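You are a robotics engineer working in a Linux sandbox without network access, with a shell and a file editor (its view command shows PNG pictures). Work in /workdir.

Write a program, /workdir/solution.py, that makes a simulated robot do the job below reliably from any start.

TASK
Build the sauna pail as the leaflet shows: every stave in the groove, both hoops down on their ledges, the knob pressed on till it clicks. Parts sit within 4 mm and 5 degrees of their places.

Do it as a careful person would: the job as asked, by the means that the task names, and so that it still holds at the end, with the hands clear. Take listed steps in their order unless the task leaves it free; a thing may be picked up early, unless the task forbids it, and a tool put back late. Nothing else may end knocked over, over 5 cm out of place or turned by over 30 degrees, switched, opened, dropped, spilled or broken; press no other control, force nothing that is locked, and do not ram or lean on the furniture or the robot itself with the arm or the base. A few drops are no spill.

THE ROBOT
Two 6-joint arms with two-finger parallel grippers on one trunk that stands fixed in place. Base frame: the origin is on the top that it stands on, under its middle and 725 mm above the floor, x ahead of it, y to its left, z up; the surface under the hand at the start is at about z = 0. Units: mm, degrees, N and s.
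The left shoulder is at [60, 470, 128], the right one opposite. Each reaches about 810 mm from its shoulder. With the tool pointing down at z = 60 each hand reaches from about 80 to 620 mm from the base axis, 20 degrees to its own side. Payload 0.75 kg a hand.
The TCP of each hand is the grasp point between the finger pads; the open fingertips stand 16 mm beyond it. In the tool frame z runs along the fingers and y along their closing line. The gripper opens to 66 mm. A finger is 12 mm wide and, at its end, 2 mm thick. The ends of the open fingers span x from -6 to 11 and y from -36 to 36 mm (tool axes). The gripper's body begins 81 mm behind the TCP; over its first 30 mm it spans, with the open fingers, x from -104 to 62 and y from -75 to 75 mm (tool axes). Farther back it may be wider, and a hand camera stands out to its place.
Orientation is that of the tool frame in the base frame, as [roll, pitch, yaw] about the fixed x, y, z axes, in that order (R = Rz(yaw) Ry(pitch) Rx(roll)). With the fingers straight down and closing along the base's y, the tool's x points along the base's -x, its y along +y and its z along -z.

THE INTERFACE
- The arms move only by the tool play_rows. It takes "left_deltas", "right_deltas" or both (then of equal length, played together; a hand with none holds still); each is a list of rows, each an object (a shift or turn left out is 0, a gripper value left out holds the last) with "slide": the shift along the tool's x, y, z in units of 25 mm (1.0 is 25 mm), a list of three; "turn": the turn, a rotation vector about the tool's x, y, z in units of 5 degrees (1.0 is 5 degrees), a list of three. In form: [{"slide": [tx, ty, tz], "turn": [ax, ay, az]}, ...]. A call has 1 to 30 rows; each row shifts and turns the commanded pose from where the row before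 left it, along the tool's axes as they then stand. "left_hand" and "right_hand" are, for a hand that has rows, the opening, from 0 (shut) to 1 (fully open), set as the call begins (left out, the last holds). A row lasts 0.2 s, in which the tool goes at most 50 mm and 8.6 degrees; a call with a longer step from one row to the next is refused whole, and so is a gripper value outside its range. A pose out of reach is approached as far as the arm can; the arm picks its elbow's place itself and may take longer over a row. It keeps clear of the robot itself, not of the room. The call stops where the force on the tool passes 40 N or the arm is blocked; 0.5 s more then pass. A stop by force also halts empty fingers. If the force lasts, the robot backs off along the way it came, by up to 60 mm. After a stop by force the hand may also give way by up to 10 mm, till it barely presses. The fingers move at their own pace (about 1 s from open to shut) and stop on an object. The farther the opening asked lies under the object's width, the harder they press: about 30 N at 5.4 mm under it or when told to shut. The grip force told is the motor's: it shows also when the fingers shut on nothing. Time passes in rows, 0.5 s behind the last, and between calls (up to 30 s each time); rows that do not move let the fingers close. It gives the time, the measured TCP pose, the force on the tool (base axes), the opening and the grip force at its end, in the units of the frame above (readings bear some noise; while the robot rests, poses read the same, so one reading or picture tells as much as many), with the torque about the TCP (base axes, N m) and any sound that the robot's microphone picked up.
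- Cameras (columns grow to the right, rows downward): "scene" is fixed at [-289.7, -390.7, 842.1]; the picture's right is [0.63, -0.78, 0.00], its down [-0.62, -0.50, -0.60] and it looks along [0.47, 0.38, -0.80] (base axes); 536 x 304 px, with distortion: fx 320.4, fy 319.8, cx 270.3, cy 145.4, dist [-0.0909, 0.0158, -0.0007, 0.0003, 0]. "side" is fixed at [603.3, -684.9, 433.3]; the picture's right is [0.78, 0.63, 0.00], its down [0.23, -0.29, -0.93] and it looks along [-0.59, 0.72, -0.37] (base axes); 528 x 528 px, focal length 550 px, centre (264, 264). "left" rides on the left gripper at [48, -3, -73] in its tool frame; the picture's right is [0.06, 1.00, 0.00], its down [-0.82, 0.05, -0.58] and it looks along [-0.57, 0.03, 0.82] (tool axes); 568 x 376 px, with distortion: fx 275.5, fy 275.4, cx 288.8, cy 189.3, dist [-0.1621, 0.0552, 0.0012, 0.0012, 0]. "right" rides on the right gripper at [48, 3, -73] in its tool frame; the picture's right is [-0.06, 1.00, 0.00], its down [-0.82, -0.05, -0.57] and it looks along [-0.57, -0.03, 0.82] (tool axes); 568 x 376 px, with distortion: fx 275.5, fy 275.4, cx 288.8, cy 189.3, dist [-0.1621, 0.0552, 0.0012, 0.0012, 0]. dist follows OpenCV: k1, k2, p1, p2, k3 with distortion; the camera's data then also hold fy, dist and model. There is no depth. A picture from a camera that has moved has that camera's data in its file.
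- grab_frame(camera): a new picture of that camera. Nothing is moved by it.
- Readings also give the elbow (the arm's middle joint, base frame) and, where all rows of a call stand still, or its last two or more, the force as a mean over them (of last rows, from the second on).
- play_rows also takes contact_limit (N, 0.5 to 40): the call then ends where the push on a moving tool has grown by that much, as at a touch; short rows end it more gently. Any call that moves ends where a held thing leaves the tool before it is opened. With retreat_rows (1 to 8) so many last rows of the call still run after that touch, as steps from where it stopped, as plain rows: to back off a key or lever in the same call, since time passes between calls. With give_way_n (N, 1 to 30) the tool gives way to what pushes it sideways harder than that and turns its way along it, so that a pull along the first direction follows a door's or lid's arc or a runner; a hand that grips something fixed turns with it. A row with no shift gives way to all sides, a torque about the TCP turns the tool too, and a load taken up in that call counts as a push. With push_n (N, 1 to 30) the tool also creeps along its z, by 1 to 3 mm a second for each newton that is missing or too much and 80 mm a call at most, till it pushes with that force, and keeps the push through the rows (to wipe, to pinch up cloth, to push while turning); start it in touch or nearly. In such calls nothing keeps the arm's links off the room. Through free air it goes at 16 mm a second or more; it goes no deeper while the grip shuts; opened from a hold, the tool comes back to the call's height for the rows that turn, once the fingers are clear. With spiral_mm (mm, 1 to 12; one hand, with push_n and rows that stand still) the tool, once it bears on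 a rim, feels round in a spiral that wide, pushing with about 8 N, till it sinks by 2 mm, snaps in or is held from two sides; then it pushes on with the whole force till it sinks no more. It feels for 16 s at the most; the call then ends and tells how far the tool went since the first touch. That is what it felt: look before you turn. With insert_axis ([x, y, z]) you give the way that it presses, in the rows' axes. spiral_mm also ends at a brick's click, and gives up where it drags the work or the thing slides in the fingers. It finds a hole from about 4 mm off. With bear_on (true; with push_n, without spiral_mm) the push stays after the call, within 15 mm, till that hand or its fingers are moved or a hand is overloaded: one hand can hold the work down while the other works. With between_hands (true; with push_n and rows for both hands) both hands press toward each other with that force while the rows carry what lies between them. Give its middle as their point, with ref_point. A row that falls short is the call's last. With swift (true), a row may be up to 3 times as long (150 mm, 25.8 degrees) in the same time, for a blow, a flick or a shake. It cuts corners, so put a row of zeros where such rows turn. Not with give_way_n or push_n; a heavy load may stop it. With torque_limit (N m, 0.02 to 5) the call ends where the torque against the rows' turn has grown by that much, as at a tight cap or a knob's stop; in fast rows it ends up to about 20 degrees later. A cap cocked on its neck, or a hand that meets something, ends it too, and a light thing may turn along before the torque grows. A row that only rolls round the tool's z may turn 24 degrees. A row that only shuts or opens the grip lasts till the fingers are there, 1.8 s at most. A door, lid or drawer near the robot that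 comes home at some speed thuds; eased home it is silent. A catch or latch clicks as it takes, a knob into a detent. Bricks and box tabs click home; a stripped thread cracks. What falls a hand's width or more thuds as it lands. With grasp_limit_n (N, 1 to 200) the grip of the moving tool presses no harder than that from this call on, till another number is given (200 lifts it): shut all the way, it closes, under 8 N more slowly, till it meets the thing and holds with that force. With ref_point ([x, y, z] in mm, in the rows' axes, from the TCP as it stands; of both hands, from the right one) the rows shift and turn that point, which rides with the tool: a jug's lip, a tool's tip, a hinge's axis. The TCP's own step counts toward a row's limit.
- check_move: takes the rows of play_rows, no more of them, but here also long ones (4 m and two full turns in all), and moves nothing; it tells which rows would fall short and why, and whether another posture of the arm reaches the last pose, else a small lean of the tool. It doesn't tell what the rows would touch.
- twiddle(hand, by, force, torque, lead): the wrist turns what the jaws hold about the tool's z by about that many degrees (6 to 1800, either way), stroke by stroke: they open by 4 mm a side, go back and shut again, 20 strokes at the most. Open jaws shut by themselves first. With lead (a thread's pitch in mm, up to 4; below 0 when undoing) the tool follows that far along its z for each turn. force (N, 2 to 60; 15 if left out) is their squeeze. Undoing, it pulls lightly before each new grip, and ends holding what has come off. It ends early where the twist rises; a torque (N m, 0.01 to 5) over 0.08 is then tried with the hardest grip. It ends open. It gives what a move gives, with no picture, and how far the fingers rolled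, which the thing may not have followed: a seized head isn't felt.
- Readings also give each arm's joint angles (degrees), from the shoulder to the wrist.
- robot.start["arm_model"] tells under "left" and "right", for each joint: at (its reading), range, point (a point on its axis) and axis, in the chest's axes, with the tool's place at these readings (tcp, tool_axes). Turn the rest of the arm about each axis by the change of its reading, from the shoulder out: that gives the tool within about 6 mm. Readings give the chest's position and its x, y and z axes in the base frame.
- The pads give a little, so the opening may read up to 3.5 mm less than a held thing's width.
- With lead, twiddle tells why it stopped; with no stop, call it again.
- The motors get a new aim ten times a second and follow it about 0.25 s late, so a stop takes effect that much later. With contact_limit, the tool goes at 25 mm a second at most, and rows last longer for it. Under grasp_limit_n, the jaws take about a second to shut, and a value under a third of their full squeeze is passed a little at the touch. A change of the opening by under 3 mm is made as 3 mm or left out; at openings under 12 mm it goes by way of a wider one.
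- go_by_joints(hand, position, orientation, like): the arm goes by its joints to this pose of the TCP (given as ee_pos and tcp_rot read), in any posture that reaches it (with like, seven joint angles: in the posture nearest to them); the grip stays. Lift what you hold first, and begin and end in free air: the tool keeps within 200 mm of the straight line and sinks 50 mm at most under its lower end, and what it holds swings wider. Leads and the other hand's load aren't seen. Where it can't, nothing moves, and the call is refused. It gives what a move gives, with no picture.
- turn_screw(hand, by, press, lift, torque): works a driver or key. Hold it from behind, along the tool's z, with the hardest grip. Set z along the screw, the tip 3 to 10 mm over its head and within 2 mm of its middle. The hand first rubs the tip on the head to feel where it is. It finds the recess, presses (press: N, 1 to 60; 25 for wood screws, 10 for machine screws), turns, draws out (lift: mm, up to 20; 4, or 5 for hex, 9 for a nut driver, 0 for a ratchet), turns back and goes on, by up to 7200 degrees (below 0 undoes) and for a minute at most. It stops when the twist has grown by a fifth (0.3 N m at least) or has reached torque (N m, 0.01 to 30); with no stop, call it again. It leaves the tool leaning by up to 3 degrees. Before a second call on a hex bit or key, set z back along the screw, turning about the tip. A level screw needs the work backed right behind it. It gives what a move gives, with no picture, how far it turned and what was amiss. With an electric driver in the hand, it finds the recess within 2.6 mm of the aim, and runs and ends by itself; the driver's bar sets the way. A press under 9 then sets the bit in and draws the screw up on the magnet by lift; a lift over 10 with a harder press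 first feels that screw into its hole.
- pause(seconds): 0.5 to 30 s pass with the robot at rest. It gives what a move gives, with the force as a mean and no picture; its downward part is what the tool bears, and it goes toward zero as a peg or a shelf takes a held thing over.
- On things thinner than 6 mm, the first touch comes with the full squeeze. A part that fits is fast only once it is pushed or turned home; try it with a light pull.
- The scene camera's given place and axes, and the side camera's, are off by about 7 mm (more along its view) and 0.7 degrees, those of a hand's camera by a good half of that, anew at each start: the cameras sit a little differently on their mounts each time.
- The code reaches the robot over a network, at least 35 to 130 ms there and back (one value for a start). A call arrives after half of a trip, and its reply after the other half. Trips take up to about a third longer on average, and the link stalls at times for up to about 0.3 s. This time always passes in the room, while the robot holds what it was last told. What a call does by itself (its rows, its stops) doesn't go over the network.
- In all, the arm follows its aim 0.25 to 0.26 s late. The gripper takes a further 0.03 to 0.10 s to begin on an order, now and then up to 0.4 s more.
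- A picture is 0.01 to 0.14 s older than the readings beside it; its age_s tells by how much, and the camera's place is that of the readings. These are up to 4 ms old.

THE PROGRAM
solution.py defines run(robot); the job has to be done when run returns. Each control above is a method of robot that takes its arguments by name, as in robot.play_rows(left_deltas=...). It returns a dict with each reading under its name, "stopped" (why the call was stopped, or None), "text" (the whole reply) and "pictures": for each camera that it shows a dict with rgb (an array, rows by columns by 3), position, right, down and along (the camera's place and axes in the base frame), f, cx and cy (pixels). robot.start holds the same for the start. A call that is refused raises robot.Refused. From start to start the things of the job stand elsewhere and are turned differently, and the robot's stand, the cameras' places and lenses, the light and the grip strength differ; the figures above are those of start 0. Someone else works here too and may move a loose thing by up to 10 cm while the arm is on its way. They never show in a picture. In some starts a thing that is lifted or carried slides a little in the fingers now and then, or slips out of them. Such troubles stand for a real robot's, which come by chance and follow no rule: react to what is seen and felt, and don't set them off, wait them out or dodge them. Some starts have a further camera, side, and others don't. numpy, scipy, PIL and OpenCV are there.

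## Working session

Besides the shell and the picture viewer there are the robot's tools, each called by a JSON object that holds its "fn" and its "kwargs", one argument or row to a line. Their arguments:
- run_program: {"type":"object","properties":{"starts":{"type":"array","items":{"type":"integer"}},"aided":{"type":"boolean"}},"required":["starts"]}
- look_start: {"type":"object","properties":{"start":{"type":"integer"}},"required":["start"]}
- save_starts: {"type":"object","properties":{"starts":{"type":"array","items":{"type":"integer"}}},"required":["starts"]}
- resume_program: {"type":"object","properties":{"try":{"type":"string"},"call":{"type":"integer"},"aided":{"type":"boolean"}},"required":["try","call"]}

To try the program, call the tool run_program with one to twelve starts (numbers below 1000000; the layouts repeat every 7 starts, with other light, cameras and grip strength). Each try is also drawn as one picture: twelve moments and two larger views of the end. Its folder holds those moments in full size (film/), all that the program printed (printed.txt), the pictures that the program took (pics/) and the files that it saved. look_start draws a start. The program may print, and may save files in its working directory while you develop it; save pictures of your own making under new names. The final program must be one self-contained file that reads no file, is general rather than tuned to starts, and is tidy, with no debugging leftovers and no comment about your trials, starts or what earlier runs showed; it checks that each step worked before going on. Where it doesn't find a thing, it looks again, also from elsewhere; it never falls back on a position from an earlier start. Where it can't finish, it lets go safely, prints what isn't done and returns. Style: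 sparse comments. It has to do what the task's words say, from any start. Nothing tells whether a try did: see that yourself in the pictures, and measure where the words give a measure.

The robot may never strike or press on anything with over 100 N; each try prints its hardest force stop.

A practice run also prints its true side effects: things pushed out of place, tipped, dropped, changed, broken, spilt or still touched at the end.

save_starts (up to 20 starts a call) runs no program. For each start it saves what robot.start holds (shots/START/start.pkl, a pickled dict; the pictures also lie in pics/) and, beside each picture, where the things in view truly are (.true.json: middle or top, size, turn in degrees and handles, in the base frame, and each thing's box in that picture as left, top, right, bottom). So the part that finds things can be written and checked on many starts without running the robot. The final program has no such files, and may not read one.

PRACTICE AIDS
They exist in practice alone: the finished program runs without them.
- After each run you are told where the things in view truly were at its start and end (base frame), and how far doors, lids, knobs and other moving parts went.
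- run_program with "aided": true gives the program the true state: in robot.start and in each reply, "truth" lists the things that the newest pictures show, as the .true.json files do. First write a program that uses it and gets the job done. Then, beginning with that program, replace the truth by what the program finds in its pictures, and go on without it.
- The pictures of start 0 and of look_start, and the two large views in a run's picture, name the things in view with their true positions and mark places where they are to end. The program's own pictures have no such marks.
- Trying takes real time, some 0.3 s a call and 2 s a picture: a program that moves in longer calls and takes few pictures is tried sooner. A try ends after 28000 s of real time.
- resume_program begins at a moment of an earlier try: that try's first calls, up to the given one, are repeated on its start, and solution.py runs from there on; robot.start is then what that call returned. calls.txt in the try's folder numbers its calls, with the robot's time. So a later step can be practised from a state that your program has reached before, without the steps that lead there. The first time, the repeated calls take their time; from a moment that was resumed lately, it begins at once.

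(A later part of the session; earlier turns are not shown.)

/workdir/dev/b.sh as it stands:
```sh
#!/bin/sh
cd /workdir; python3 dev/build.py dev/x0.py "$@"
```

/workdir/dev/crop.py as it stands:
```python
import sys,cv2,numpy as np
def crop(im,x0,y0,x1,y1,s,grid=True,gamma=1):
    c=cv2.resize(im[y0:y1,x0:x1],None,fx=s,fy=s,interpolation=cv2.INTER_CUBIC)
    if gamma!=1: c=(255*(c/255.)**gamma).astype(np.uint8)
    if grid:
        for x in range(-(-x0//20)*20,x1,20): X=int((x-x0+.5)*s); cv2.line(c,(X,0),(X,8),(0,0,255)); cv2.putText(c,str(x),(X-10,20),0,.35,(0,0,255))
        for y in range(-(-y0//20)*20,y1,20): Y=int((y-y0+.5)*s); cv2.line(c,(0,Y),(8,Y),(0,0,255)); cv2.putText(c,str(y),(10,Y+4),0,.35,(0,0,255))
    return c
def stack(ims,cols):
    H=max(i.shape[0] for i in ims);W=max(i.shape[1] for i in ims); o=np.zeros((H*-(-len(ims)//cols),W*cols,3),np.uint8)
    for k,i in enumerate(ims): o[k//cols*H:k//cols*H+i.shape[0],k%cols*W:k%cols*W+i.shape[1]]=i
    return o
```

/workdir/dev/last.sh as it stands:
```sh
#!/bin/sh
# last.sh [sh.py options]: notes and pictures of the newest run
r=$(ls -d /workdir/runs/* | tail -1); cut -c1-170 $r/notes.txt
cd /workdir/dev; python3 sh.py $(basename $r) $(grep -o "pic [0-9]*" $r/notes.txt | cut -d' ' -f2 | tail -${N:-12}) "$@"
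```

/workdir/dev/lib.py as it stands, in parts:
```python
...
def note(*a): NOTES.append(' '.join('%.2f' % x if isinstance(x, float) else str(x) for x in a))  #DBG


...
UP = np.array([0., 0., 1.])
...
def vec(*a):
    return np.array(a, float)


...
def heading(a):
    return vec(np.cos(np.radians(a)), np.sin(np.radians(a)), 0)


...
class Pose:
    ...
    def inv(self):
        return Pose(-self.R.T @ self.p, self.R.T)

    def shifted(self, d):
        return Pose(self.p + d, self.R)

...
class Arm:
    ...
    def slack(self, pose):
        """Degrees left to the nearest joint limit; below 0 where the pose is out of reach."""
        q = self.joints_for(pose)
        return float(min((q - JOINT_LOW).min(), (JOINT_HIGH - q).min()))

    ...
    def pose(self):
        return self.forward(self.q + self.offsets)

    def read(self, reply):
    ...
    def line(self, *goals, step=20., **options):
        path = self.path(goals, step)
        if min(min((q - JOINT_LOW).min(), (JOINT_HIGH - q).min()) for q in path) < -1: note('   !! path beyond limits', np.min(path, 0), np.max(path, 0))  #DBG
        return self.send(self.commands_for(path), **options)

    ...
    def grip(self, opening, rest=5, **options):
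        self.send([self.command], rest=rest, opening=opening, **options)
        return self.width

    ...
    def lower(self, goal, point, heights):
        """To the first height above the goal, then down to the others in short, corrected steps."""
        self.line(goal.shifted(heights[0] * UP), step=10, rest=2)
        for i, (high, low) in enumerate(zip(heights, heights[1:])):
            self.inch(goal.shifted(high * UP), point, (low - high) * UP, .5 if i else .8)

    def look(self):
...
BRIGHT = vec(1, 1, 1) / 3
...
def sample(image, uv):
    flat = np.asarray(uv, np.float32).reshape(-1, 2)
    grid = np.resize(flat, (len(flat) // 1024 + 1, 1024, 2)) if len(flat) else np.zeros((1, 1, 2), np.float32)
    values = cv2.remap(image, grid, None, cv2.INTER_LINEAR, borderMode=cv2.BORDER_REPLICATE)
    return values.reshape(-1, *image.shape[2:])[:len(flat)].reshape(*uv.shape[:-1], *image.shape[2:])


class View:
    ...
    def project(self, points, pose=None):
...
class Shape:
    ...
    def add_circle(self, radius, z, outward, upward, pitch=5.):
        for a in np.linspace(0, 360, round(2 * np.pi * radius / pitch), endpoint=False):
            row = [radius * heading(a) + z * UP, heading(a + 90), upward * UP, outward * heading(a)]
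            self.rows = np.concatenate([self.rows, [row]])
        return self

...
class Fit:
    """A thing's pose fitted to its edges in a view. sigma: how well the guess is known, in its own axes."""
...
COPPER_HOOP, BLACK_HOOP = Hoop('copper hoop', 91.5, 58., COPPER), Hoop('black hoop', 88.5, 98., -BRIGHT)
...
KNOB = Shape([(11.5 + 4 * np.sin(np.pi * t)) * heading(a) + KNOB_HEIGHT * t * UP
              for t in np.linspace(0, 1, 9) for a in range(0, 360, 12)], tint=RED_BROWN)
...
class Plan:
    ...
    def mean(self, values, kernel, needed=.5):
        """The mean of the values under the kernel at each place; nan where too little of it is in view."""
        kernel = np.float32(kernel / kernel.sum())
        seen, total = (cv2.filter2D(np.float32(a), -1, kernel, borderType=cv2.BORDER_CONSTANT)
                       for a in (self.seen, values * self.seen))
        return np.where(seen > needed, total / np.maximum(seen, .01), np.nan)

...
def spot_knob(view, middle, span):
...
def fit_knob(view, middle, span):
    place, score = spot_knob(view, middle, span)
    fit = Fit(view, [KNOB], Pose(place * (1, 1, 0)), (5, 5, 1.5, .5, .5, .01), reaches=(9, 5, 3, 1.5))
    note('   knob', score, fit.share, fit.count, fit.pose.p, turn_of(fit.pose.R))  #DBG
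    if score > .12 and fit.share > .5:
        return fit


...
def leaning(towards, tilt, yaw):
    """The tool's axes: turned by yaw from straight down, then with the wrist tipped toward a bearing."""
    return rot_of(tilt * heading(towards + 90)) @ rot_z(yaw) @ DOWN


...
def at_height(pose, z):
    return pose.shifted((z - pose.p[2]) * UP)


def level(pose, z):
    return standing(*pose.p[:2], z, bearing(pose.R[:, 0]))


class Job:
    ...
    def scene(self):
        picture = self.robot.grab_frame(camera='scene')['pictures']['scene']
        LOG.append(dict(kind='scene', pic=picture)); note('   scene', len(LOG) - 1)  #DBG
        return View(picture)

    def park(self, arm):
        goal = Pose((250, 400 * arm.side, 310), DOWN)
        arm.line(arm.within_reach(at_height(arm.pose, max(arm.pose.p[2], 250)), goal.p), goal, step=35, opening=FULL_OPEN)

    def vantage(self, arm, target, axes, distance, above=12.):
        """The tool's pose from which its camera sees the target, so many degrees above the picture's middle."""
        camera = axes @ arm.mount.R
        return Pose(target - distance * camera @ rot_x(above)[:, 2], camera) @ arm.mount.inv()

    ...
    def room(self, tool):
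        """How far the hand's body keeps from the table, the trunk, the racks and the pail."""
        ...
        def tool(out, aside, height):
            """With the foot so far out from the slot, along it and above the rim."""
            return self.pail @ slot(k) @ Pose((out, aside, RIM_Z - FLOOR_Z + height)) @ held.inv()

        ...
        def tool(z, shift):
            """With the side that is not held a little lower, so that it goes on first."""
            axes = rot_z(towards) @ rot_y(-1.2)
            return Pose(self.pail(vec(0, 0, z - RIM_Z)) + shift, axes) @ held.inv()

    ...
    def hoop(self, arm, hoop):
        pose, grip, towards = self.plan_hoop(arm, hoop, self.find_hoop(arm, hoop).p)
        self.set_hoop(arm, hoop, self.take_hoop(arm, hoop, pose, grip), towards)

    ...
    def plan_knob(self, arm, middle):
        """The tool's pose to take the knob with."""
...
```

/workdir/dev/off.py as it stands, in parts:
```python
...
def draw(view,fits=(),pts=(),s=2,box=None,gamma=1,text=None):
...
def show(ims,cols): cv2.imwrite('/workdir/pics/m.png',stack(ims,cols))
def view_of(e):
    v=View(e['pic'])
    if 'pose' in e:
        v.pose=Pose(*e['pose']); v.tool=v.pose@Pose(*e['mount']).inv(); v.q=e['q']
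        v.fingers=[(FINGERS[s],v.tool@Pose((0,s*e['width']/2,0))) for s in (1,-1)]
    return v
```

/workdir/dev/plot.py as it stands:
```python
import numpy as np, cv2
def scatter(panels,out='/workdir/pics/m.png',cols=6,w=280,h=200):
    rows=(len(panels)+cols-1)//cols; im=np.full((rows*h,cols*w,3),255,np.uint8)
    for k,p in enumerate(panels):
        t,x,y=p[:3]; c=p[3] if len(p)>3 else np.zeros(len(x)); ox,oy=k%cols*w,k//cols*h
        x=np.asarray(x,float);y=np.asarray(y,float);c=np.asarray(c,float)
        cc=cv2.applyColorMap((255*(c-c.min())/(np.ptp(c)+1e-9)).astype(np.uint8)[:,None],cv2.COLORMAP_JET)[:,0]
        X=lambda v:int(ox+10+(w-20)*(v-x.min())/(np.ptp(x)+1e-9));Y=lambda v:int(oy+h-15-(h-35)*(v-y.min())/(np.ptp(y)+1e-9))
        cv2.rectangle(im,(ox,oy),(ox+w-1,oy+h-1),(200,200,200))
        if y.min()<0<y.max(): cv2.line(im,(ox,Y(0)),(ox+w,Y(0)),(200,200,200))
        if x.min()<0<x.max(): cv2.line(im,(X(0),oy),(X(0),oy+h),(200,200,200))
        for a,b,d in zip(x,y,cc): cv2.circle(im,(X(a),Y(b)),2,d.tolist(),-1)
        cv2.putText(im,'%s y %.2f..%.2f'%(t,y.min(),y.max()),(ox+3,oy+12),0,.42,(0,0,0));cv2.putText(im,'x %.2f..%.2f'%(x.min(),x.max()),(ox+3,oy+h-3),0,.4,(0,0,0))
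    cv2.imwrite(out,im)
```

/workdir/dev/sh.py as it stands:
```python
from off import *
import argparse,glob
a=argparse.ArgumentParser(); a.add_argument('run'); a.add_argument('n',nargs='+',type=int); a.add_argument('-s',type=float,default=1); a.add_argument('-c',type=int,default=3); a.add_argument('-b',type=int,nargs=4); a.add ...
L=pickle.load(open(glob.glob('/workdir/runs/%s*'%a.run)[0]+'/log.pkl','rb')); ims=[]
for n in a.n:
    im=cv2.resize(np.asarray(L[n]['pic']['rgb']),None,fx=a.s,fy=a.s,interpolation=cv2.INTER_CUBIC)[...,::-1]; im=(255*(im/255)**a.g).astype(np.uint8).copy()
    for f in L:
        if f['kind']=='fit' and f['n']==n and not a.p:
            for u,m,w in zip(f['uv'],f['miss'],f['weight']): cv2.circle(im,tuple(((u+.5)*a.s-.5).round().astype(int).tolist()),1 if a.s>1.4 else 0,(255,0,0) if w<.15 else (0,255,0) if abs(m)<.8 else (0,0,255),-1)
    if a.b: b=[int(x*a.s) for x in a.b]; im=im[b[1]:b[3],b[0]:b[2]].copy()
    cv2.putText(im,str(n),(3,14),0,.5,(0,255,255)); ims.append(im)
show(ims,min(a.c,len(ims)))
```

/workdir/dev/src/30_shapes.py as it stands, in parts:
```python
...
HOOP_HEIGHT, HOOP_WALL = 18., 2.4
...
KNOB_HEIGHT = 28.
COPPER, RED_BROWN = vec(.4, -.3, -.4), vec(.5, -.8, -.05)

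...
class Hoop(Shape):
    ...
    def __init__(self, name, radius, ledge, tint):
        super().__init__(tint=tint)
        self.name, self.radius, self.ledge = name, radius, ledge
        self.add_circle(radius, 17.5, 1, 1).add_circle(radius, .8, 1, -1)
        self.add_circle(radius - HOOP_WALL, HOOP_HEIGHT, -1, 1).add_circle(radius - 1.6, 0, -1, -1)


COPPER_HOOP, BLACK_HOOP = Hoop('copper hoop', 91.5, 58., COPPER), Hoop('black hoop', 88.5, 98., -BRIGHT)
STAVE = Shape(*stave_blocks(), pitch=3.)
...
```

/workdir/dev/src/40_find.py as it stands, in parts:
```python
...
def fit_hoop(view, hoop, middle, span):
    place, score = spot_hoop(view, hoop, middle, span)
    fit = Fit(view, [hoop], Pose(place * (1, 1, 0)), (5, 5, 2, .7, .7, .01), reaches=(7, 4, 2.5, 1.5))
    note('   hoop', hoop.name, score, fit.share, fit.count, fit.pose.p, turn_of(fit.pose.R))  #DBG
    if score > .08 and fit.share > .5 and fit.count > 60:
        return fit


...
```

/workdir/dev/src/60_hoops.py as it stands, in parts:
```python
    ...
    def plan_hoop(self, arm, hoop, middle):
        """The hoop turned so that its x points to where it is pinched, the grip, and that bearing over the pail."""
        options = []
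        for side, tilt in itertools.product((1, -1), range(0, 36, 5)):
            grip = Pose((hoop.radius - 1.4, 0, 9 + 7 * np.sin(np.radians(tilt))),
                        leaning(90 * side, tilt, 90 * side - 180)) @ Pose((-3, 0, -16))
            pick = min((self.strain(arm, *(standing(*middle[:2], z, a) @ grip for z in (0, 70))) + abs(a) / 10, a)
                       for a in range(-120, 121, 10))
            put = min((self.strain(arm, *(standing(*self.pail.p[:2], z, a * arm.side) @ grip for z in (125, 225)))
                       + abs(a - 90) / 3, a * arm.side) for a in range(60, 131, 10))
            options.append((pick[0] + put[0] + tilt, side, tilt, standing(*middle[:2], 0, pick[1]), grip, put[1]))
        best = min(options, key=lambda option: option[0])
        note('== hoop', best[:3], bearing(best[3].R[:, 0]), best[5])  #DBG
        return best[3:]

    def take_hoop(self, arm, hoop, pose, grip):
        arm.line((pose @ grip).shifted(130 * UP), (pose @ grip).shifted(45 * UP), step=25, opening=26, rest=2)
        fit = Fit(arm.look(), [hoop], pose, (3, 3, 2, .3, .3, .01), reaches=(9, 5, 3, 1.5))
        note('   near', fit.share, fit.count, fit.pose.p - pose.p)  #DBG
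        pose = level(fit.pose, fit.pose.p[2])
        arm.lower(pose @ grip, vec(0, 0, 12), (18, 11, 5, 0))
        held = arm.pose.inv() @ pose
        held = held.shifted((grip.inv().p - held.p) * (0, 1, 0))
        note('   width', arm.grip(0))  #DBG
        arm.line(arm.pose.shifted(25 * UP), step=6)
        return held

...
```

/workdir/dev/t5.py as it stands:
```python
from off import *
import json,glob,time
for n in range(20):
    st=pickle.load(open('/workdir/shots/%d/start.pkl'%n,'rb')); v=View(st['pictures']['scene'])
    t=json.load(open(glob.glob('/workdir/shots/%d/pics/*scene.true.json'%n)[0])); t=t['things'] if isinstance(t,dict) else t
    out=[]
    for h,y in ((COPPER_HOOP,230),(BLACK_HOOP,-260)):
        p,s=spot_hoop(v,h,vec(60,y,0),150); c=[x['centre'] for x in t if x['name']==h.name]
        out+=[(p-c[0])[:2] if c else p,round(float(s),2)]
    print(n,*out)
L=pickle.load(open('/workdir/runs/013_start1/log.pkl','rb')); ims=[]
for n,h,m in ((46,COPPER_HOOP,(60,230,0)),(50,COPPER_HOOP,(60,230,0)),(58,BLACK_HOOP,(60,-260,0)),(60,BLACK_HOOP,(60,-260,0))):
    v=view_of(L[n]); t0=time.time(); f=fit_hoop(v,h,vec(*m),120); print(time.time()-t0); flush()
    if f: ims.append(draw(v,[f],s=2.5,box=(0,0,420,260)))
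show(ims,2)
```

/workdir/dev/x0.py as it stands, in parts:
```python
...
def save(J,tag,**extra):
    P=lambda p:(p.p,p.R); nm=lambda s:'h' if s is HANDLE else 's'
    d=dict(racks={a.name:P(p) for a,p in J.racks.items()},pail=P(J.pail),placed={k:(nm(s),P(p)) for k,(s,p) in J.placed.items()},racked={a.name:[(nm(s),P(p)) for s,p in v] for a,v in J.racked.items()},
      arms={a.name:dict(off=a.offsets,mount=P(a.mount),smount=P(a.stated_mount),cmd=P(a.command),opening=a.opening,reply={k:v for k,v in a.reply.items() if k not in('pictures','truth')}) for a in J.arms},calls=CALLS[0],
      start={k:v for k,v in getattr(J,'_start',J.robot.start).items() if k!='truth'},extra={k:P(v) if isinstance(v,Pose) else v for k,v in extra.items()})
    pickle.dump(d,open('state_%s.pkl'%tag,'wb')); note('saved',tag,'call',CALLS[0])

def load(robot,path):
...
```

View /workdir/pics/m.png

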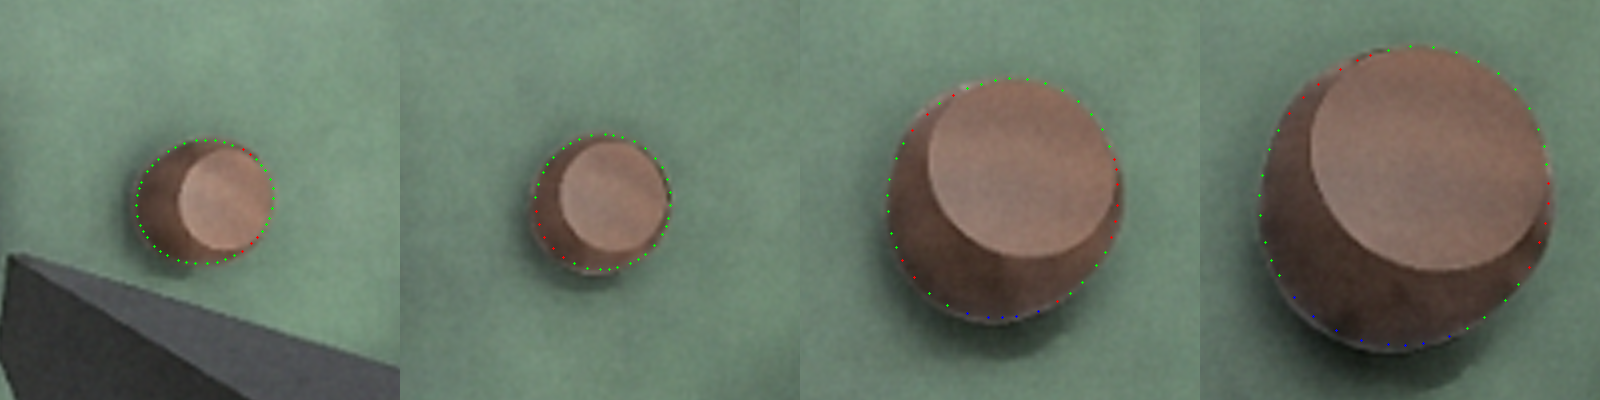

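```bash
cd /workdir/dev; cat > x6.py <<'EOF'

def run(robot):
    J=load(robot,'/workdir/runs/021_start1/state_copper.pkl'); L,R=J.arms
    J.park(L); J.park(R)
    J.hoop(R,BLACK_HOOP); save(J,'black')
    J.park(L); J.park(R)
    m,s=spot_knob(J.scene(),vec(40,-120,0),100); note(m,s)
    goals=(J.vantage(R,m,leaning(-35,t,-215),210,14) for t in range(10,60,3))
    g=next(g for g in goals if R.slack(g)>1); note(g.p,J.room(g))
    R.line(at_height(g,260),g,step=30,rest=2,opening=50)
    f=fit_knob(R.look(),m,100); tool=J.plan_knob(R,f.pose.p); grip=f.pose.inv()@tool
    R.line((tool@Pose((0,0,-25))).shifted(25*UP),step=15,rest=2)
    f=Fit(R.look(),[KNOB],level(f.pose,0),(3,3,1.5,.3,.3,.01),reaches=(12,7,3,2)); note(f.share,f.count,f.pose.p)
    R.lower(level(f.pose,0)@grip,vec(3,0,7),(22,14,7,0)); R.look()
    note('width',R.grip(0)); R.look(); held=R.pose.inv()@level(f.pose,0)
    R.line(R.pose.shifted(40*UP),step=8); R.line(R.pose.shifted(vec(40,-60,120)),step=20)
    save(J,'knob',held=held)
    P=vec(260,-60,270)
    R.line(Pose(P,leaning(-90,45,90)),step=25,rest=2); R.look()
    g=J.vantage(L,P,leaning(90,65,-90),130,16); note(L.slack(g),g.p); L.line(g.shifted(vec(0,100,20)),g,step=25,rest=2); L.look()
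    for t in (75,95):
        g=Pose(P,leaning(-90,t,90)); note(R.slack(g)); R.line(g,step=20,rest=2); L.look(); R.look()
EOF
./b.sh dev/x6.py; python3 -c "import lib"
```

```text
(no output)
```

{"fn": "resume_program", "kwargs": {
  "try": "021_start1",
  "call": 465,
  "aided": true
}}

```text
start 1: the program ran to its end; ended at 702 s after 5 calls; force stops 0; side effects: none; picture: runs/022_start1/film.png
truly, at the start (base frame, mm): pail bottom middle [207.0, -26.0, 16.0], turned -95.0 degrees; handle stave middle [319.0, 233.0, 111.0], turned -106.0 degrees; stave middle [306.0, 185.0, 76.0], turned -106.0 degrees; stave middle [292.0, 137.0, 76.0], turned -106.0 degrees; stave middle [261.0, 249.0, 76.0], turned -106.0 degrees; stave middle [248.0, 201.0, 76.0], turned -106.0 degrees; stave middle [234.0, 153.0, 76.0], turned -106.0 degrees; stave middle [323.0, -232.0, 76.0], turned -93.0 degrees; stave middle [321.0, -282.0, 76.0], turned -93.0 degrees; stave middle [319.0, -332.0, 76.0], turned -93.0 degrees; stave middle [263.0, -229.0, 76.0], turned -93.0 degrees; stave middle [261.0, -279.0, 76.0], turned -93.0 degrees; stave middle [259.0, -329.0, 76.0], turned -93.0 degrees; copper hoop middle [73.0, 193.0, 9.0], turned -90.0 degrees; black hoop middle [71.0, -279.0, 9.0], turned -100.0 degrees; grip knob middle [67.0, -137.0, 14.0], turned -73.0 degrees
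truly, at the end (base frame, mm): pail bottom middle [246.0, -22.0, 16.0], turned -74.0 degrees; handle stave middle [325.0, 1.0, 105.0], turned 16.0 degrees; stave middle [166.0, -1.0, 70.0], turned 166.0 degrees; stave middle [266.0, 58.0, 70.0], turned 76.0 degrees; stave middle [187.0, 36.0, 70.0], turned 135.0 degrees; stave middle [223.0, 58.0, 70.0], turned 106.0 degrees; stave middle [303.0, 37.0, 70.0], turned 46.0 degrees; stave middle [227.0, -103.0, 70.0], turned -103.0 degrees; stave middle [306.0, -79.0, 70.0], turned -44.0 degrees; stave middle [327.0, -42.0, 70.0], turned -13.0 degrees; stave middle [165.0, -45.0, 70.0], turned -164.0 degrees; stave middle [188.0, -82.0, 70.0], turned -134.0 degrees; stave middle [270.0, -102.0, 70.0], turned -74.0 degrees; copper hoop middle [246.0, -22.0, 73.0], turned -4.0 degrees; black hoop middle [71.0, -279.0, 9.0], turned -100.0 degrees; grip knob middle [67.0, -137.0, 14.0], turned -73.0 degrees
Traceback (most recent call last):
  File "solution.py", line 1208, in run
    _run(Counted())
    ~~~~^^^^^^^^^^^
  File "solution.py", line 1173, in run
    J.hoop(R,BLACK_HOOP); save(J,'black')
    ~~~~~~^^^^^^^^^^^^^^
  File "solution.py", line 1133, in hoop
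    pose, grip, towards = self.plan_hoop(arm, hoop, self.find_hoop(arm, hoop).p)
                                                    ~~~~~~~~~~~~~~^^^^^^^^^^^
  File "solution.py", line 1068, in find_hoop
    return level(fit_hoop(arm.look(), hoop, middle, 110).pose, 0)
                 ^^^^^^^^^^^^^^^^^^^^^^^^^^^^^^^^^^^^^^^^^^^^
AttributeError: 'NoneType' object has no attribute 'pose'
```

```bash
cd /workdir/dev; N=20 ./last.sh -c 5 -s 1.2 -b 130 0 450 240
```

```text
   scene 5
scene hoop [  69. -283.    9.] 0.26087523
   pic 9 right call 470
   hoop black hoop 0.45728397 0.40 87 [  71.44 -283.23   -4.63] [-0.16  1.57 -0.  ]
Traceback (most recent call last):
  File "solution.py", line 1208, in run
    _run(Counted())
    ~~~~^^^^^^^^^^^
  File "solution.py", line 1173, in run
    J.hoop(R,BLACK_HOOP); save(J,'black')
    ~~~~~~^^^^^^^^^^^^^^
  File "solution.py", line 1133, in hoop
    pose, grip, towards = self.plan_hoop(arm, hoop, self.find_hoop(arm, hoop).p)
                                                    ~~~~~~~~~~~~~~^^^^^^^^^^^
  File "solution.py", line 1068, in find_hoop
    return level(fit_hoop(arm.look(), hoop, middle, 110).pose, 0)
                 ^^^^^^^^^^^^^^^^^^^^^^^^^^^^^^^^^^^^^^^^^^^^
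AttributeError: 'NoneType' object has no attribute 'pose'
```

View /workdir/pics/m.png

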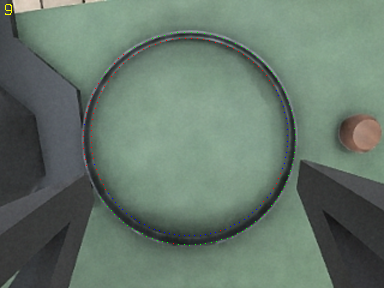

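```bash
cd /workdir/dev; cat > t7.py <<'EOF'
from off import *
L=pickle.load(open('/workdir/runs/019_start1/log.pkl','rb')); M=pickle.load(open('/workdir/runs/022_start1/log.pkl','rb')); K=pickle.load(open('/workdir/runs/013_start1/log.pkl','rb'))
def radial(v,pose,R,tint):
    out=[]
    for a in range(0,360,30):
        r=np.arange(R-14,R+8,.25); P=pose(np.array([[x*heading(a+d)+18*UP for x in r] for d in np.linspace(-4,4,9)]))
        out.append(sample(v.rgb,v.project(P)).mean(0))
    return cv2.resize(np.array(out,np.float32),None,fx=6,fy=30,interpolation=cv2.INTER_NEAREST)[...,::-1].clip(0,255).astype(np.uint8)
ims=[draw(view_of(M[9]),s=7,box=(190,10,300,90),gamma=.7),draw(view_of(M[9]),s=7,box=(280,130,390,210),gamma=.7),draw(view_of(L[25]),s=7,box=(190,10,300,90),gamma=.7),draw(view_of(L[25]),s=7,box=(280,130,390,210),gamma=.7)]
show(ims,2); print(view_of(M[9]).pose.p,view_of(L[25]).pose.p)
EOF
python3 t7.py
```

```text
[  38.34 -275.24  288.04] [ 65.18 184.27 288.54]
```

View /workdir/pics/m.png

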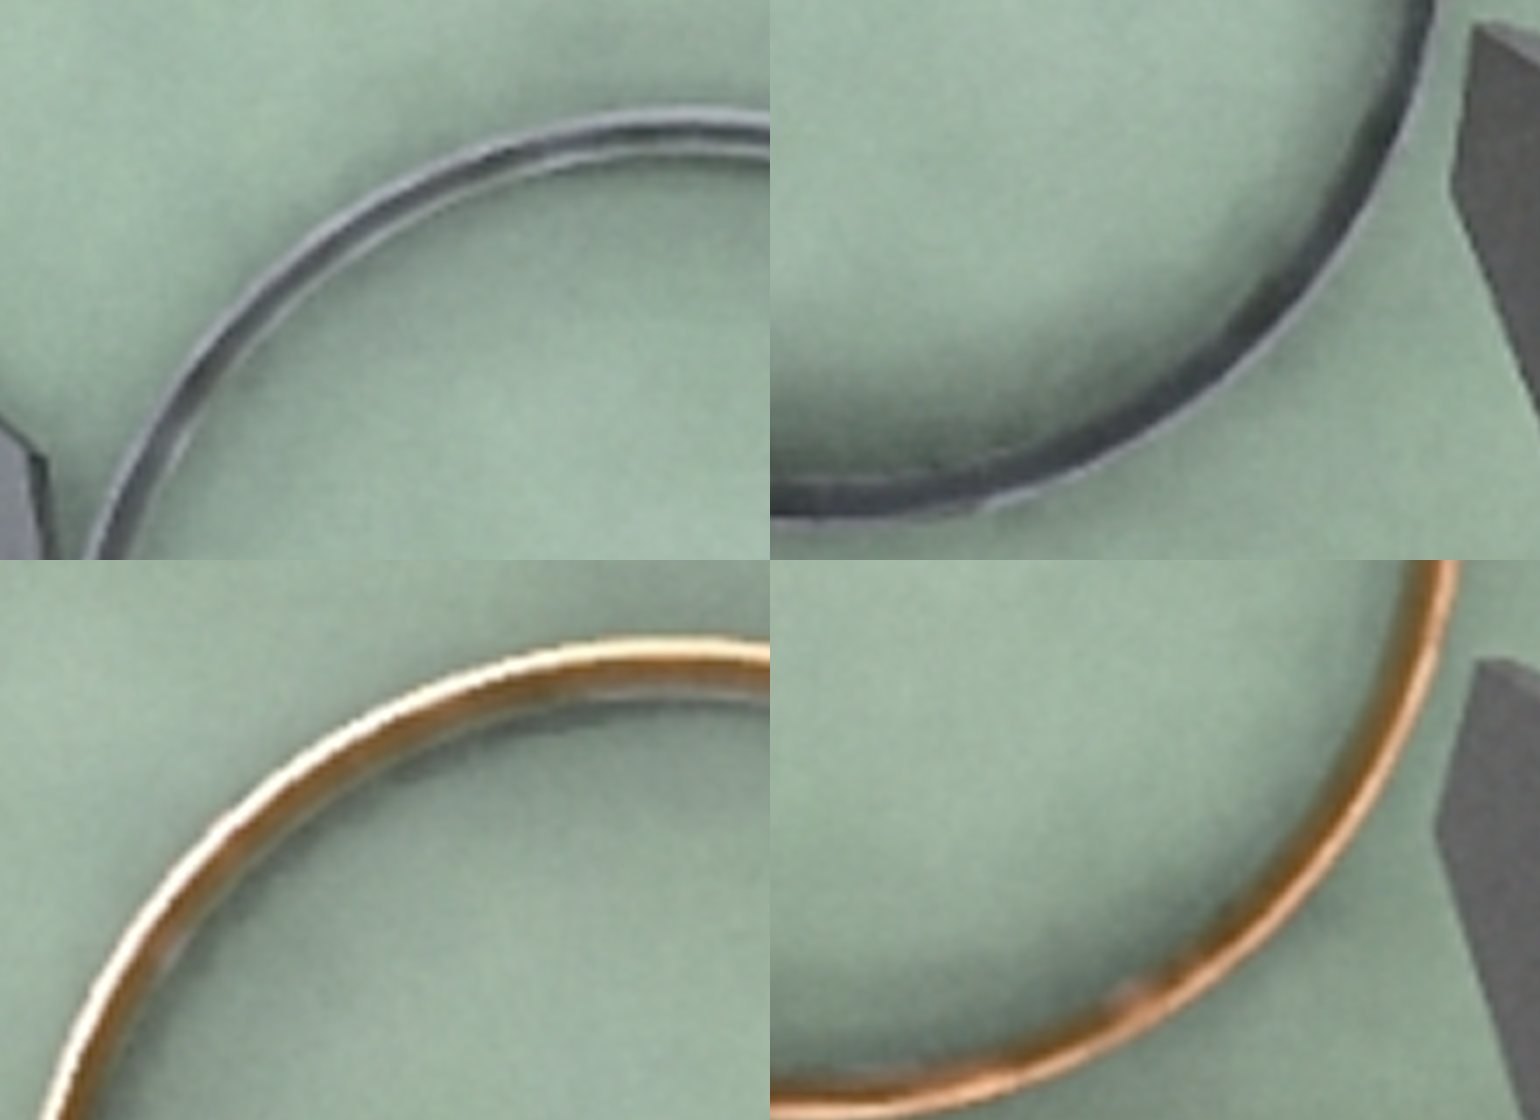

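```bash
cd /workdir/dev; python3 - <<'EOF'
p='src/30_shapes.py'; s=open(p).read()
s=s.replace('''.add_circle(radius, .8, 1, -1)
        self.add_circle(radius - HOOP_WALL, HOOP_HEIGHT, -1, 1).add_circle(radius - 1.6, 0, -1, -1)
''','''.add_circle(radius, .8, 1, -1).add_circle(radius - HOOP_WALL, HOOP_HEIGHT, -1, 1)
''').replace("98., -BRIGHT)","98., BLACK)").replace("COPPER, RED_BROWN = vec(.4, -.3, -.4),","COPPER, BLACK, RED_BROWN = vec(.4, -.3, -.4), vec(-.1, -.7, 0),")
open(p,'w').write(s)
p='src/60_hoops.py'; s=open(p).read()
s=s.replace("0, 9 + 7 * np.sin","0, 7.5 + 7 * np.sin").replace("(3, 3, 2, .3, .3, .01)","(3, 3, .5, .3, .3, .01)")
open(p,'w').write(s)
p='src/40_find.py'; s=open(p).read()
s=s.replace("(5, 5, 2, .7, .7, .01), reaches=(7, 4, 2.5, 1.5)","(5, 5, 1, .3, .3, .01), reaches=(7, 4, 2.5, 1.5)")
open(p,'w').write(s)
EOF
./b.sh dev/x6.py; python3 t5.py | tail -28 | cut -c1-100 | awk 'NR<=20{printf "%s | ",$0;next}{print}'
```

```text
0 [11. -1.] 0.2 [  2. -10.] 0.31 | 1 [-2. -2.] 0.23 [-2. -4.] 0.25 | 2 [-26.  -7.] 0.18 [-31. -12.] 0.28 | 3 [-7. 26.] 0.21 [-3. 23.] 0.31 | 4 [-8. 22.] 0.14 [-3. 12.] 0.41 | 5 [ 7. 12.] 0.26 [0. 4.] 0.39 | 6 [12.  7.] 0.31 [10.  7.] 0.57 | 7 [ -9. -13.] 0.19 [-14.  -8.] 0.5 | 8 [6. 4.] 0.29 [12.  2.] 0.34 | 9 [-20.   7.] 0.26 [-27.  16.] 0.39 | 10 [11.  6.] 0.23 [-3.  5.] 0.35 | 11 [10. 12.] 0.4 [ 9. 12.] 0.37 | 12 [-29.  30.] 0.2 [-22.  16.] 0.29 | 13 [12.  1.] 0.25 [ 8. -1.] 0.35 | 14 [-11.  15.] 0.21 [-10.   6.] 0.29 | 15 [-12.  -6.] 0.2 [-8. -6.] 0.52 | 16 [4. 3.] 0.22 [1. 0.] 0.28 | 17 [ -3. -10.] 0.19 [-3. -5.] 0.31 | 18 [ 8. 14.] 0.36 [ 5. 20.] 0.31 | 19 [-27.  14.] 0.16 [-28.  16.] 0.25 | 0.14639949798583984
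   hoop copper hoop 0.4069034 0.72 78 [ 71.48 190.91  -2.18] [-0.04 -0.07  0.  ]
0.12246894836425781
   hoop copper hoop 0.4396937 0.66 102 [ 71.78 190.22  -1.43] [0.04 0.22 0.  ]
0.11659479141235352
   hoop black hoop 0.44460487 1.00 102 [  69.7  -283.43   -5.63] [ 0.05 -0.03  0.  ]
0.12085604667663574
   hoop black hoop 0.43586302 0.99 77 [  69.77 -284.78   -4.16] [ 0.46 -0.05  0.  ]
```

{"fn": "resume_program", "kwargs": {
  "try": "021_start1",
  "call": 465,
  "aided": true
}}

```text
start 1: the program ran to its end; ended at 804 s after 61 calls; force stops 0; side effects: sp knob is still touched; picture: runs/023_start1/film.png
truly, at the start (base frame, mm): pail bottom middle [207.0, -26.0, 16.0], turned -95.0 degrees; handle stave middle [319.0, 233.0, 111.0], turned -106.0 degrees; stave middle [306.0, 185.0, 76.0], turned -106.0 degrees; stave middle [292.0, 137.0, 76.0], turned -106.0 degrees; stave middle [261.0, 249.0, 76.0], turned -106.0 degrees; stave middle [248.0, 201.0, 76.0], turned -106.0 degrees; stave middle [234.0, 153.0, 76.0], turned -106.0 degrees; stave middle [323.0, -232.0, 76.0], turned -93.0 degrees; stave middle [321.0, -282.0, 76.0], turned -93.0 degrees; stave middle [319.0, -332.0, 76.0], turned -93.0 degrees; stave middle [263.0, -229.0, 76.0], turned -93.0 degrees; stave middle [261.0, -279.0, 76.0], turned -93.0 degrees; stave middle [259.0, -329.0, 76.0], turned -93.0 degrees; copper hoop middle [73.0, 193.0, 9.0], turned -90.0 degrees; black hoop middle [71.0, -279.0, 9.0], turned -100.0 degrees; grip knob middle [67.0, -137.0, 14.0], turned -73.0 degrees
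truly, at the end (base frame, mm): pail bottom middle [246.0, -22.0, 16.0], turned -74.0 degrees; handle stave middle [325.0, 1.0, 105.0], turned 16.0 degrees; stave middle [166.0, -1.0, 70.0], turned 166.0 degrees; stave middle [266.0, 58.0, 70.0], turned 76.0 degrees; stave middle [187.0, 36.0, 70.0], turned 135.0 degrees; stave middle [223.0, 58.0, 70.0], turned 106.0 degrees; stave middle [303.0, 37.0, 70.0], turned 46.0 degrees; stave middle [227.0, -103.0, 70.0], turned -104.0 degrees; stave middle [306.0, -79.0, 70.0], turned -44.0 degrees; stave middle [327.0, -42.0, 70.0], turned -13.0 degrees; stave middle [165.0, -45.0, 70.0], turned -164.0 degrees; stave middle [188.0, -82.0, 70.0], turned -134.0 degrees; stave middle [270.0, -102.0, 70.0], turned -74.0 degrees; copper hoop middle [246.0, -22.0, 73.0], turned -4.0 degrees; black hoop middle [77.0, -277.0, 9.0], turned -102.0 degrees; grip knob middle [264.0, -49.0, 274.0], turned -160.0 degrees
```

```bash
cd /workdir/dev; N=20 ./last.sh -c 5 -s 1.2 -b 130 0 450 240
```

```text
   scene 5
scene hoop [  69. -283.    9.] 0.23060656
   pic 9 right call 470
   hoop black hoop 0.42574835 1.00 107 [  71.39 -282.77   -5.63] [0.02 0.13 0.  ]
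== hoop (0.0, 1, 0) 0.00 -90
   pic 14 right call 472
   near 0.33 13 [-0.77  3.55  0.23]
     inch [-0. -0. -7.] -> [ 0.51 -0.36  0.45] [ 0.37 -0.08  0.16]
     inch [-0. -0. -6.] -> [0.57 0.59 0.63] [ 0.4  -0.01  0.13]
     inch [-0. -0. -5.] -> [0.01 0.49 0.46] [0.37 0.11 0.18]
   width 2.80
   !! right ['stopped in row 5 (right hand): the held thing left the tool; the commanded pose is now the measured one']
   pic 33 left call 481
   wall 0.98 249 [242.55 -25.58 134.37] [-0.06  0.05 16.48] +- [0.09 0.27 0.21]
   hoop 0.25 24 [-158.21 -252.49   82.06] tilt [-0.56 -0.25  0.  ] +- [0.94 2.78 1.15]
   pic 41 left call 484
   wall 0.98 249 [242.77 -25.65 134.39] [-0.03  0.02 16.44] +- [0.09 0.26 0.2 ]
   hoop 0.14 18 [  7.85   4.73 175.02] tilt [-1.47 -0.82  0.  ] +- [1.74 0.88 1.08]
   pic 47 left call 486
   wall 0.97 247 [242.78 -25.44 134.51] [-0.    0.01 16.43] +- [0.1  0.27 0.21]
   hoop 0.13 17 [ -0.32   1.29 153.34] tilt [-3.34 -0.53  0.  ] +- [1.31 0.59 0.96]
     inch [-0.  -0.  -3.5] -> [-1.03  0.83  1.4 ] [ 0.29 -0.36  0.51]
     inch [-0. -0. -3.] -> [-1.48  0.27  1.21] [ 0.3  -0.37  0.54]
   pic 57 left call 490
   wall 0.97 247 [242.81 -25.62 134.46] [-0.04  0.02 16.65] +- [0.1  0.27 0.21]
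   hoop 0.10 14 [ -0.53   1.29 137.54] tilt [-1.32 -0.28  0.  ] +- [1.11 0.59 1.29]
     inch [-0. -0. -5.] -> [-0.91  0.12  1.14] [-0.09 -0.24  0.54]
     inch [-0. -0. -5.] -> [-0.89  0.86  3.03] [ 0.23 -0.38  0.61]
   pic 65 left call 493
   wall 0.96 245 [242.8  -25.59 134.5 ] [-0.03  0.01 16.75] +- [0.09 0.26 0.2 ]
   hoop 0.27 40 [  0.26  -0.11 122.41] tilt [-2.98 -0.37  0.  ] +- [0.71 0.41 0.73]
   pic 75 left call 497
   wall 0.95 243 [242.81 -25.3  134.45] [ 0.13 -0.03 16.62] +- [0.1  0.27 0.21]
   hoop 0.43 30 [  0.4   -0.53 103.73] tilt [2.03 1.77 0.  ] +- [0.43 0.88 1.72]
   pic 79 right call 498
   wall 0.87 243 [243.17 -25.6  133.89] [ 0.08  0.13 16.21] +- [0.15 0.31 0.21]
   hoop 0.27 34 [  0.2    0.32 118.46] tilt [ 0.82  0.17 -0.  ] +- [0.52 0.61 0.88]
saved black call 498
   scene 87
[  64. -138.   14.] 0.36017972
[ 100.76 -167.1   126.5 ] 55.77
   pic 93 right call 504
   knob 0.40356594 0.85 39 [  64.89 -139.79    0.7 ] [0.02 0.02 0.  ]
== knob (24, -30, 24) 2.17 21.00
   pic 98 right call 506
0.67 31 [  65.2  -140.79    1.31]
     inch [-0. -0. -8.] -> [0.06 0.84 1.46] [ 0.7  -0.31  0.84]
     inch [-0. -0. -7.] -> [-0.8   0.49  0.39] [ 0.63 -0.21  0.97]
     inch [-0. -0. -7.] -> [-0.07  0.4   0.42] [ 0.85 -0.28  1.13]
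   pic 109 right call 511
width 29.80
   pic 113 right call 513
saved knob call 515
   pic 121 right call 517
18.17 [258.24 -13.   296.35]
   pic 127 left call 520
30.24
   pic 131 left call 522
   pic 133 right call 523
31.05
   pic 137 left call 525
   pic 139 right call 526
```

View /workdir/pics/m.png

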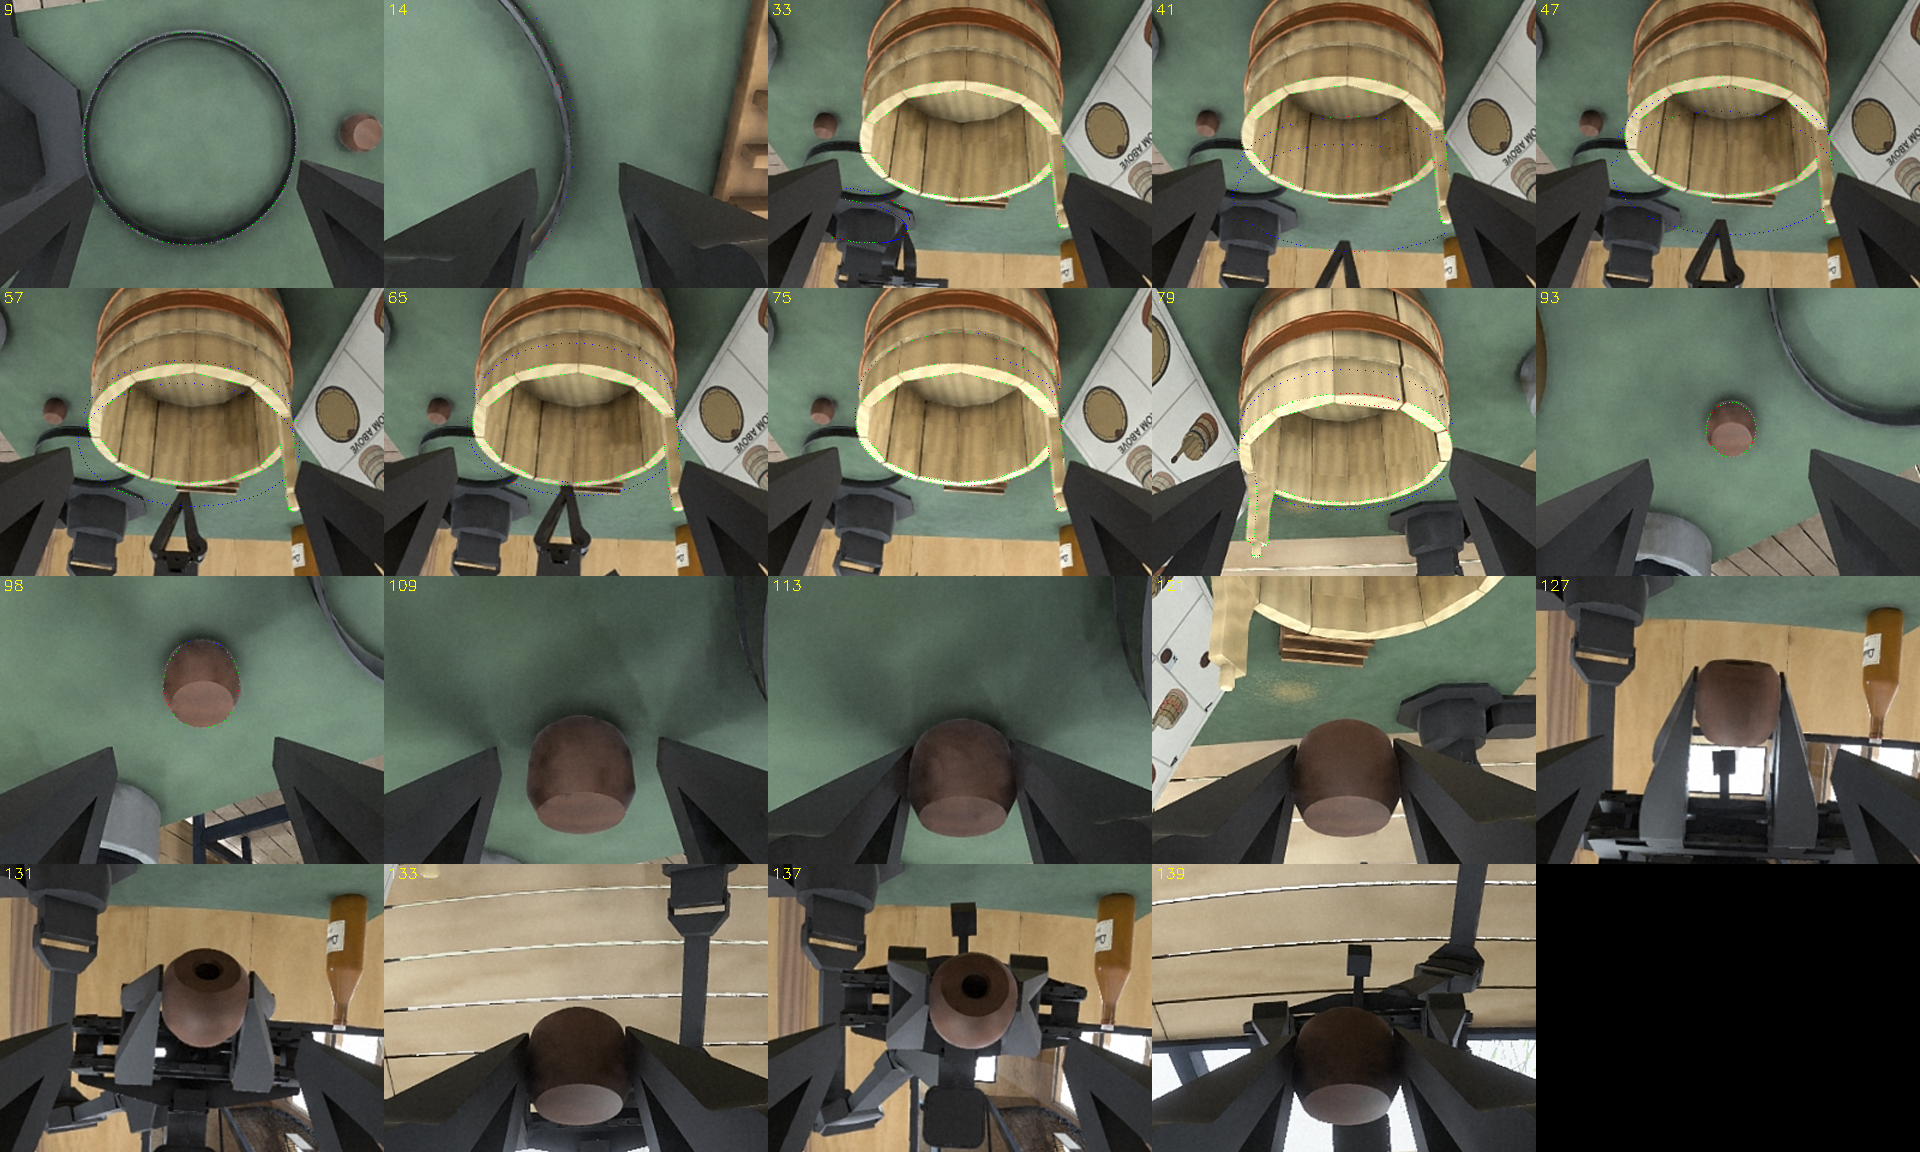

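```bash
cd /workdir/dev; python3 - <<'EOF'
from off import *
for run,rng in (('023_start1',range(15,31)),('019_start1',range(36,54))):
    L=pickle.load(open('/workdir/runs/%s/log.pkl'%run,'rb'))
    for i in rng:
        e=L[i]
        if e['kind']=='move':
            r=e['rep']; h=e['h']; print(i,r['clock'],r[h+'_ee_pos'],r[h+'_tcp_rot'],r[h+'_width'],r[h+'_finger_force'],r['stopped'])
        if e['kind']=='truth':
            t=e['truth']; t=t['things'] if isinstance(t,dict) else t
            print('     ',[(x['name'],x['centre'],x['tilt']) for x in t if 'hoop' in x['name']])
print(pickle.load(open('/workdir/runs/023_start1/log.pkl','rb'))[28]['rep']['text'] if 0 else '')
EOF
cat > t6.py <<'EOF'
from off import *
L=pickle.load(open('/workdir/runs/023_start1/log.pkl','rb'))
ims=[draw(view_of(L[n]),s=5,box=b,gamma=.6) for n,b in ((127,(230,55,340,165)),(131,(245,55,355,165)),(137,(245,55,355,165)),(121,(240,110,350,220)))]
show(ims,4)
EOF
python3 t6.py
```

```text
      [('copper hoop', [246.0, -22.0, 73.0], 0), ('black hoop', [71.0, -279.0, 9.0], 0)]
17 709.1 [155.6, -277.2, 44.2] [-177.4, -2.1, 80.7] 25.7 0.1 None
      [('copper hoop', [246.0, -22.0, 73.0], 0), ('black hoop', [71.0, -279.0, 9.0], 0)]
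19 710.2 [155.1, -278.2, 36.4] [-177.4, -2.1, 80.5] 25.7 0.1 None
      [('copper hoop', [246.0, -22.0, 73.0], 0), ('black hoop', [71.0, -279.0, 9.0], 0)]
21 711.4 [155.4, -277.4, 30.6] [-177.4, -2.1, 80.4] 25.7 0.0 None
      [('copper hoop', [246.0, -22.0, 73.0], 0), ('black hoop', [71.0, -279.0, 9.0], 0)]
23 712.5 [155.1, -277.5, 25.4] [-177.3, -2.0, 80.4] 25.7 0.0 None
      [('copper hoop', [246.0, -22.0, 73.0], 0), ('black hoop', [73.0, -279.0, 9.0], 0)]
25 714.7 [154.7, -277.4, 25.1] [-177.5, -2.2, 80.8] 2.8 23.1 None
      [('copper hoop', [246.0, -22.0, 73.0], 0), ('black hoop', [72.0, -276.0, 32.0], 1)]
27 716.6 [153.3, -276.9, 49.7] [-177.3, -2.2, 80.9] 2.5 22.9 None
      [('copper hoop', [246.0, -22.0, 73.0], 0), ('black hoop', [77.0, -277.0, 9.0], 0)]
29 718.7 [159.8, -279.9, 110.0] [-176.6, -2.4, 78.6] 0.0 18.0 stopped in row 5 (right hand): the held thing left the tool; the commanded pose is now the measured one
      [('copper hoop', [246.0, -22.0, 73.0], 0), ('black hoop', [77.0, -277.0, 9.0], 0)]
      [('copper hoop', [73.0, 193.0, 9.0], 0), ('black hoop', [71.0, -279.0, 9.0], 0)]
37 652.4 [163.6, 190.8, 26.8] [177.2, -0.5, 84.8] 23.6 0.0 None
      [('copper hoop', [73.0, 193.0, 9.0], 0), ('black hoop', [71.0, -279.0, 9.0], 0)]
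39 653.5 [163.5, 190.7, 21.9] [177.1, -0.4, 84.7] 23.6 0.0 None
      [('copper hoop', [73.0, 193.0, 9.0], 0), ('black hoop', [71.0, -279.0, 9.0], 0)]
      [('copper hoop', [72.0, 200.0, 9.0], 0), ('black hoop', [71.0, -279.0, 9.0], 0)]
43 655.7 [163.3, 191.0, 21.5] [177.2, -0.5, 84.8] 2.2 22.9 None
      [('copper hoop', [72.0, 200.0, 9.0], 0), ('black hoop', [71.0, -279.0, 9.0], 0)]
      [('copper hoop', [71.0, 202.0, 33.0], 1), ('black hoop', [71.0, -279.0, 9.0], 0)]
47 657.9 [163.7, 192.1, 46.8] [177.0, -0.6, 84.8] 2.5 22.9 None
      [('copper hoop', [71.0, 201.0, 33.0], 1), ('black hoop', [71.0, -279.0, 9.0], 0)]
      [('copper hoop', [238.0, 24.0, 230.0], 2), ('black hoop', [71.0, -279.0, 9.0], 0)]
51 664.6 [245.5, 110.0, 244.8] [178.3, 3.6, 177.9] 2.5 23.5 None
      [('copper hoop', [245.0, -21.0, 232.0], 1), ('black hoop', [71.0, -279.0, 9.0], 0)]
53 666.1 [252.3, 64.9, 245.9] [178.7, 3.7, 178.0] 2.5 23.6 None
```

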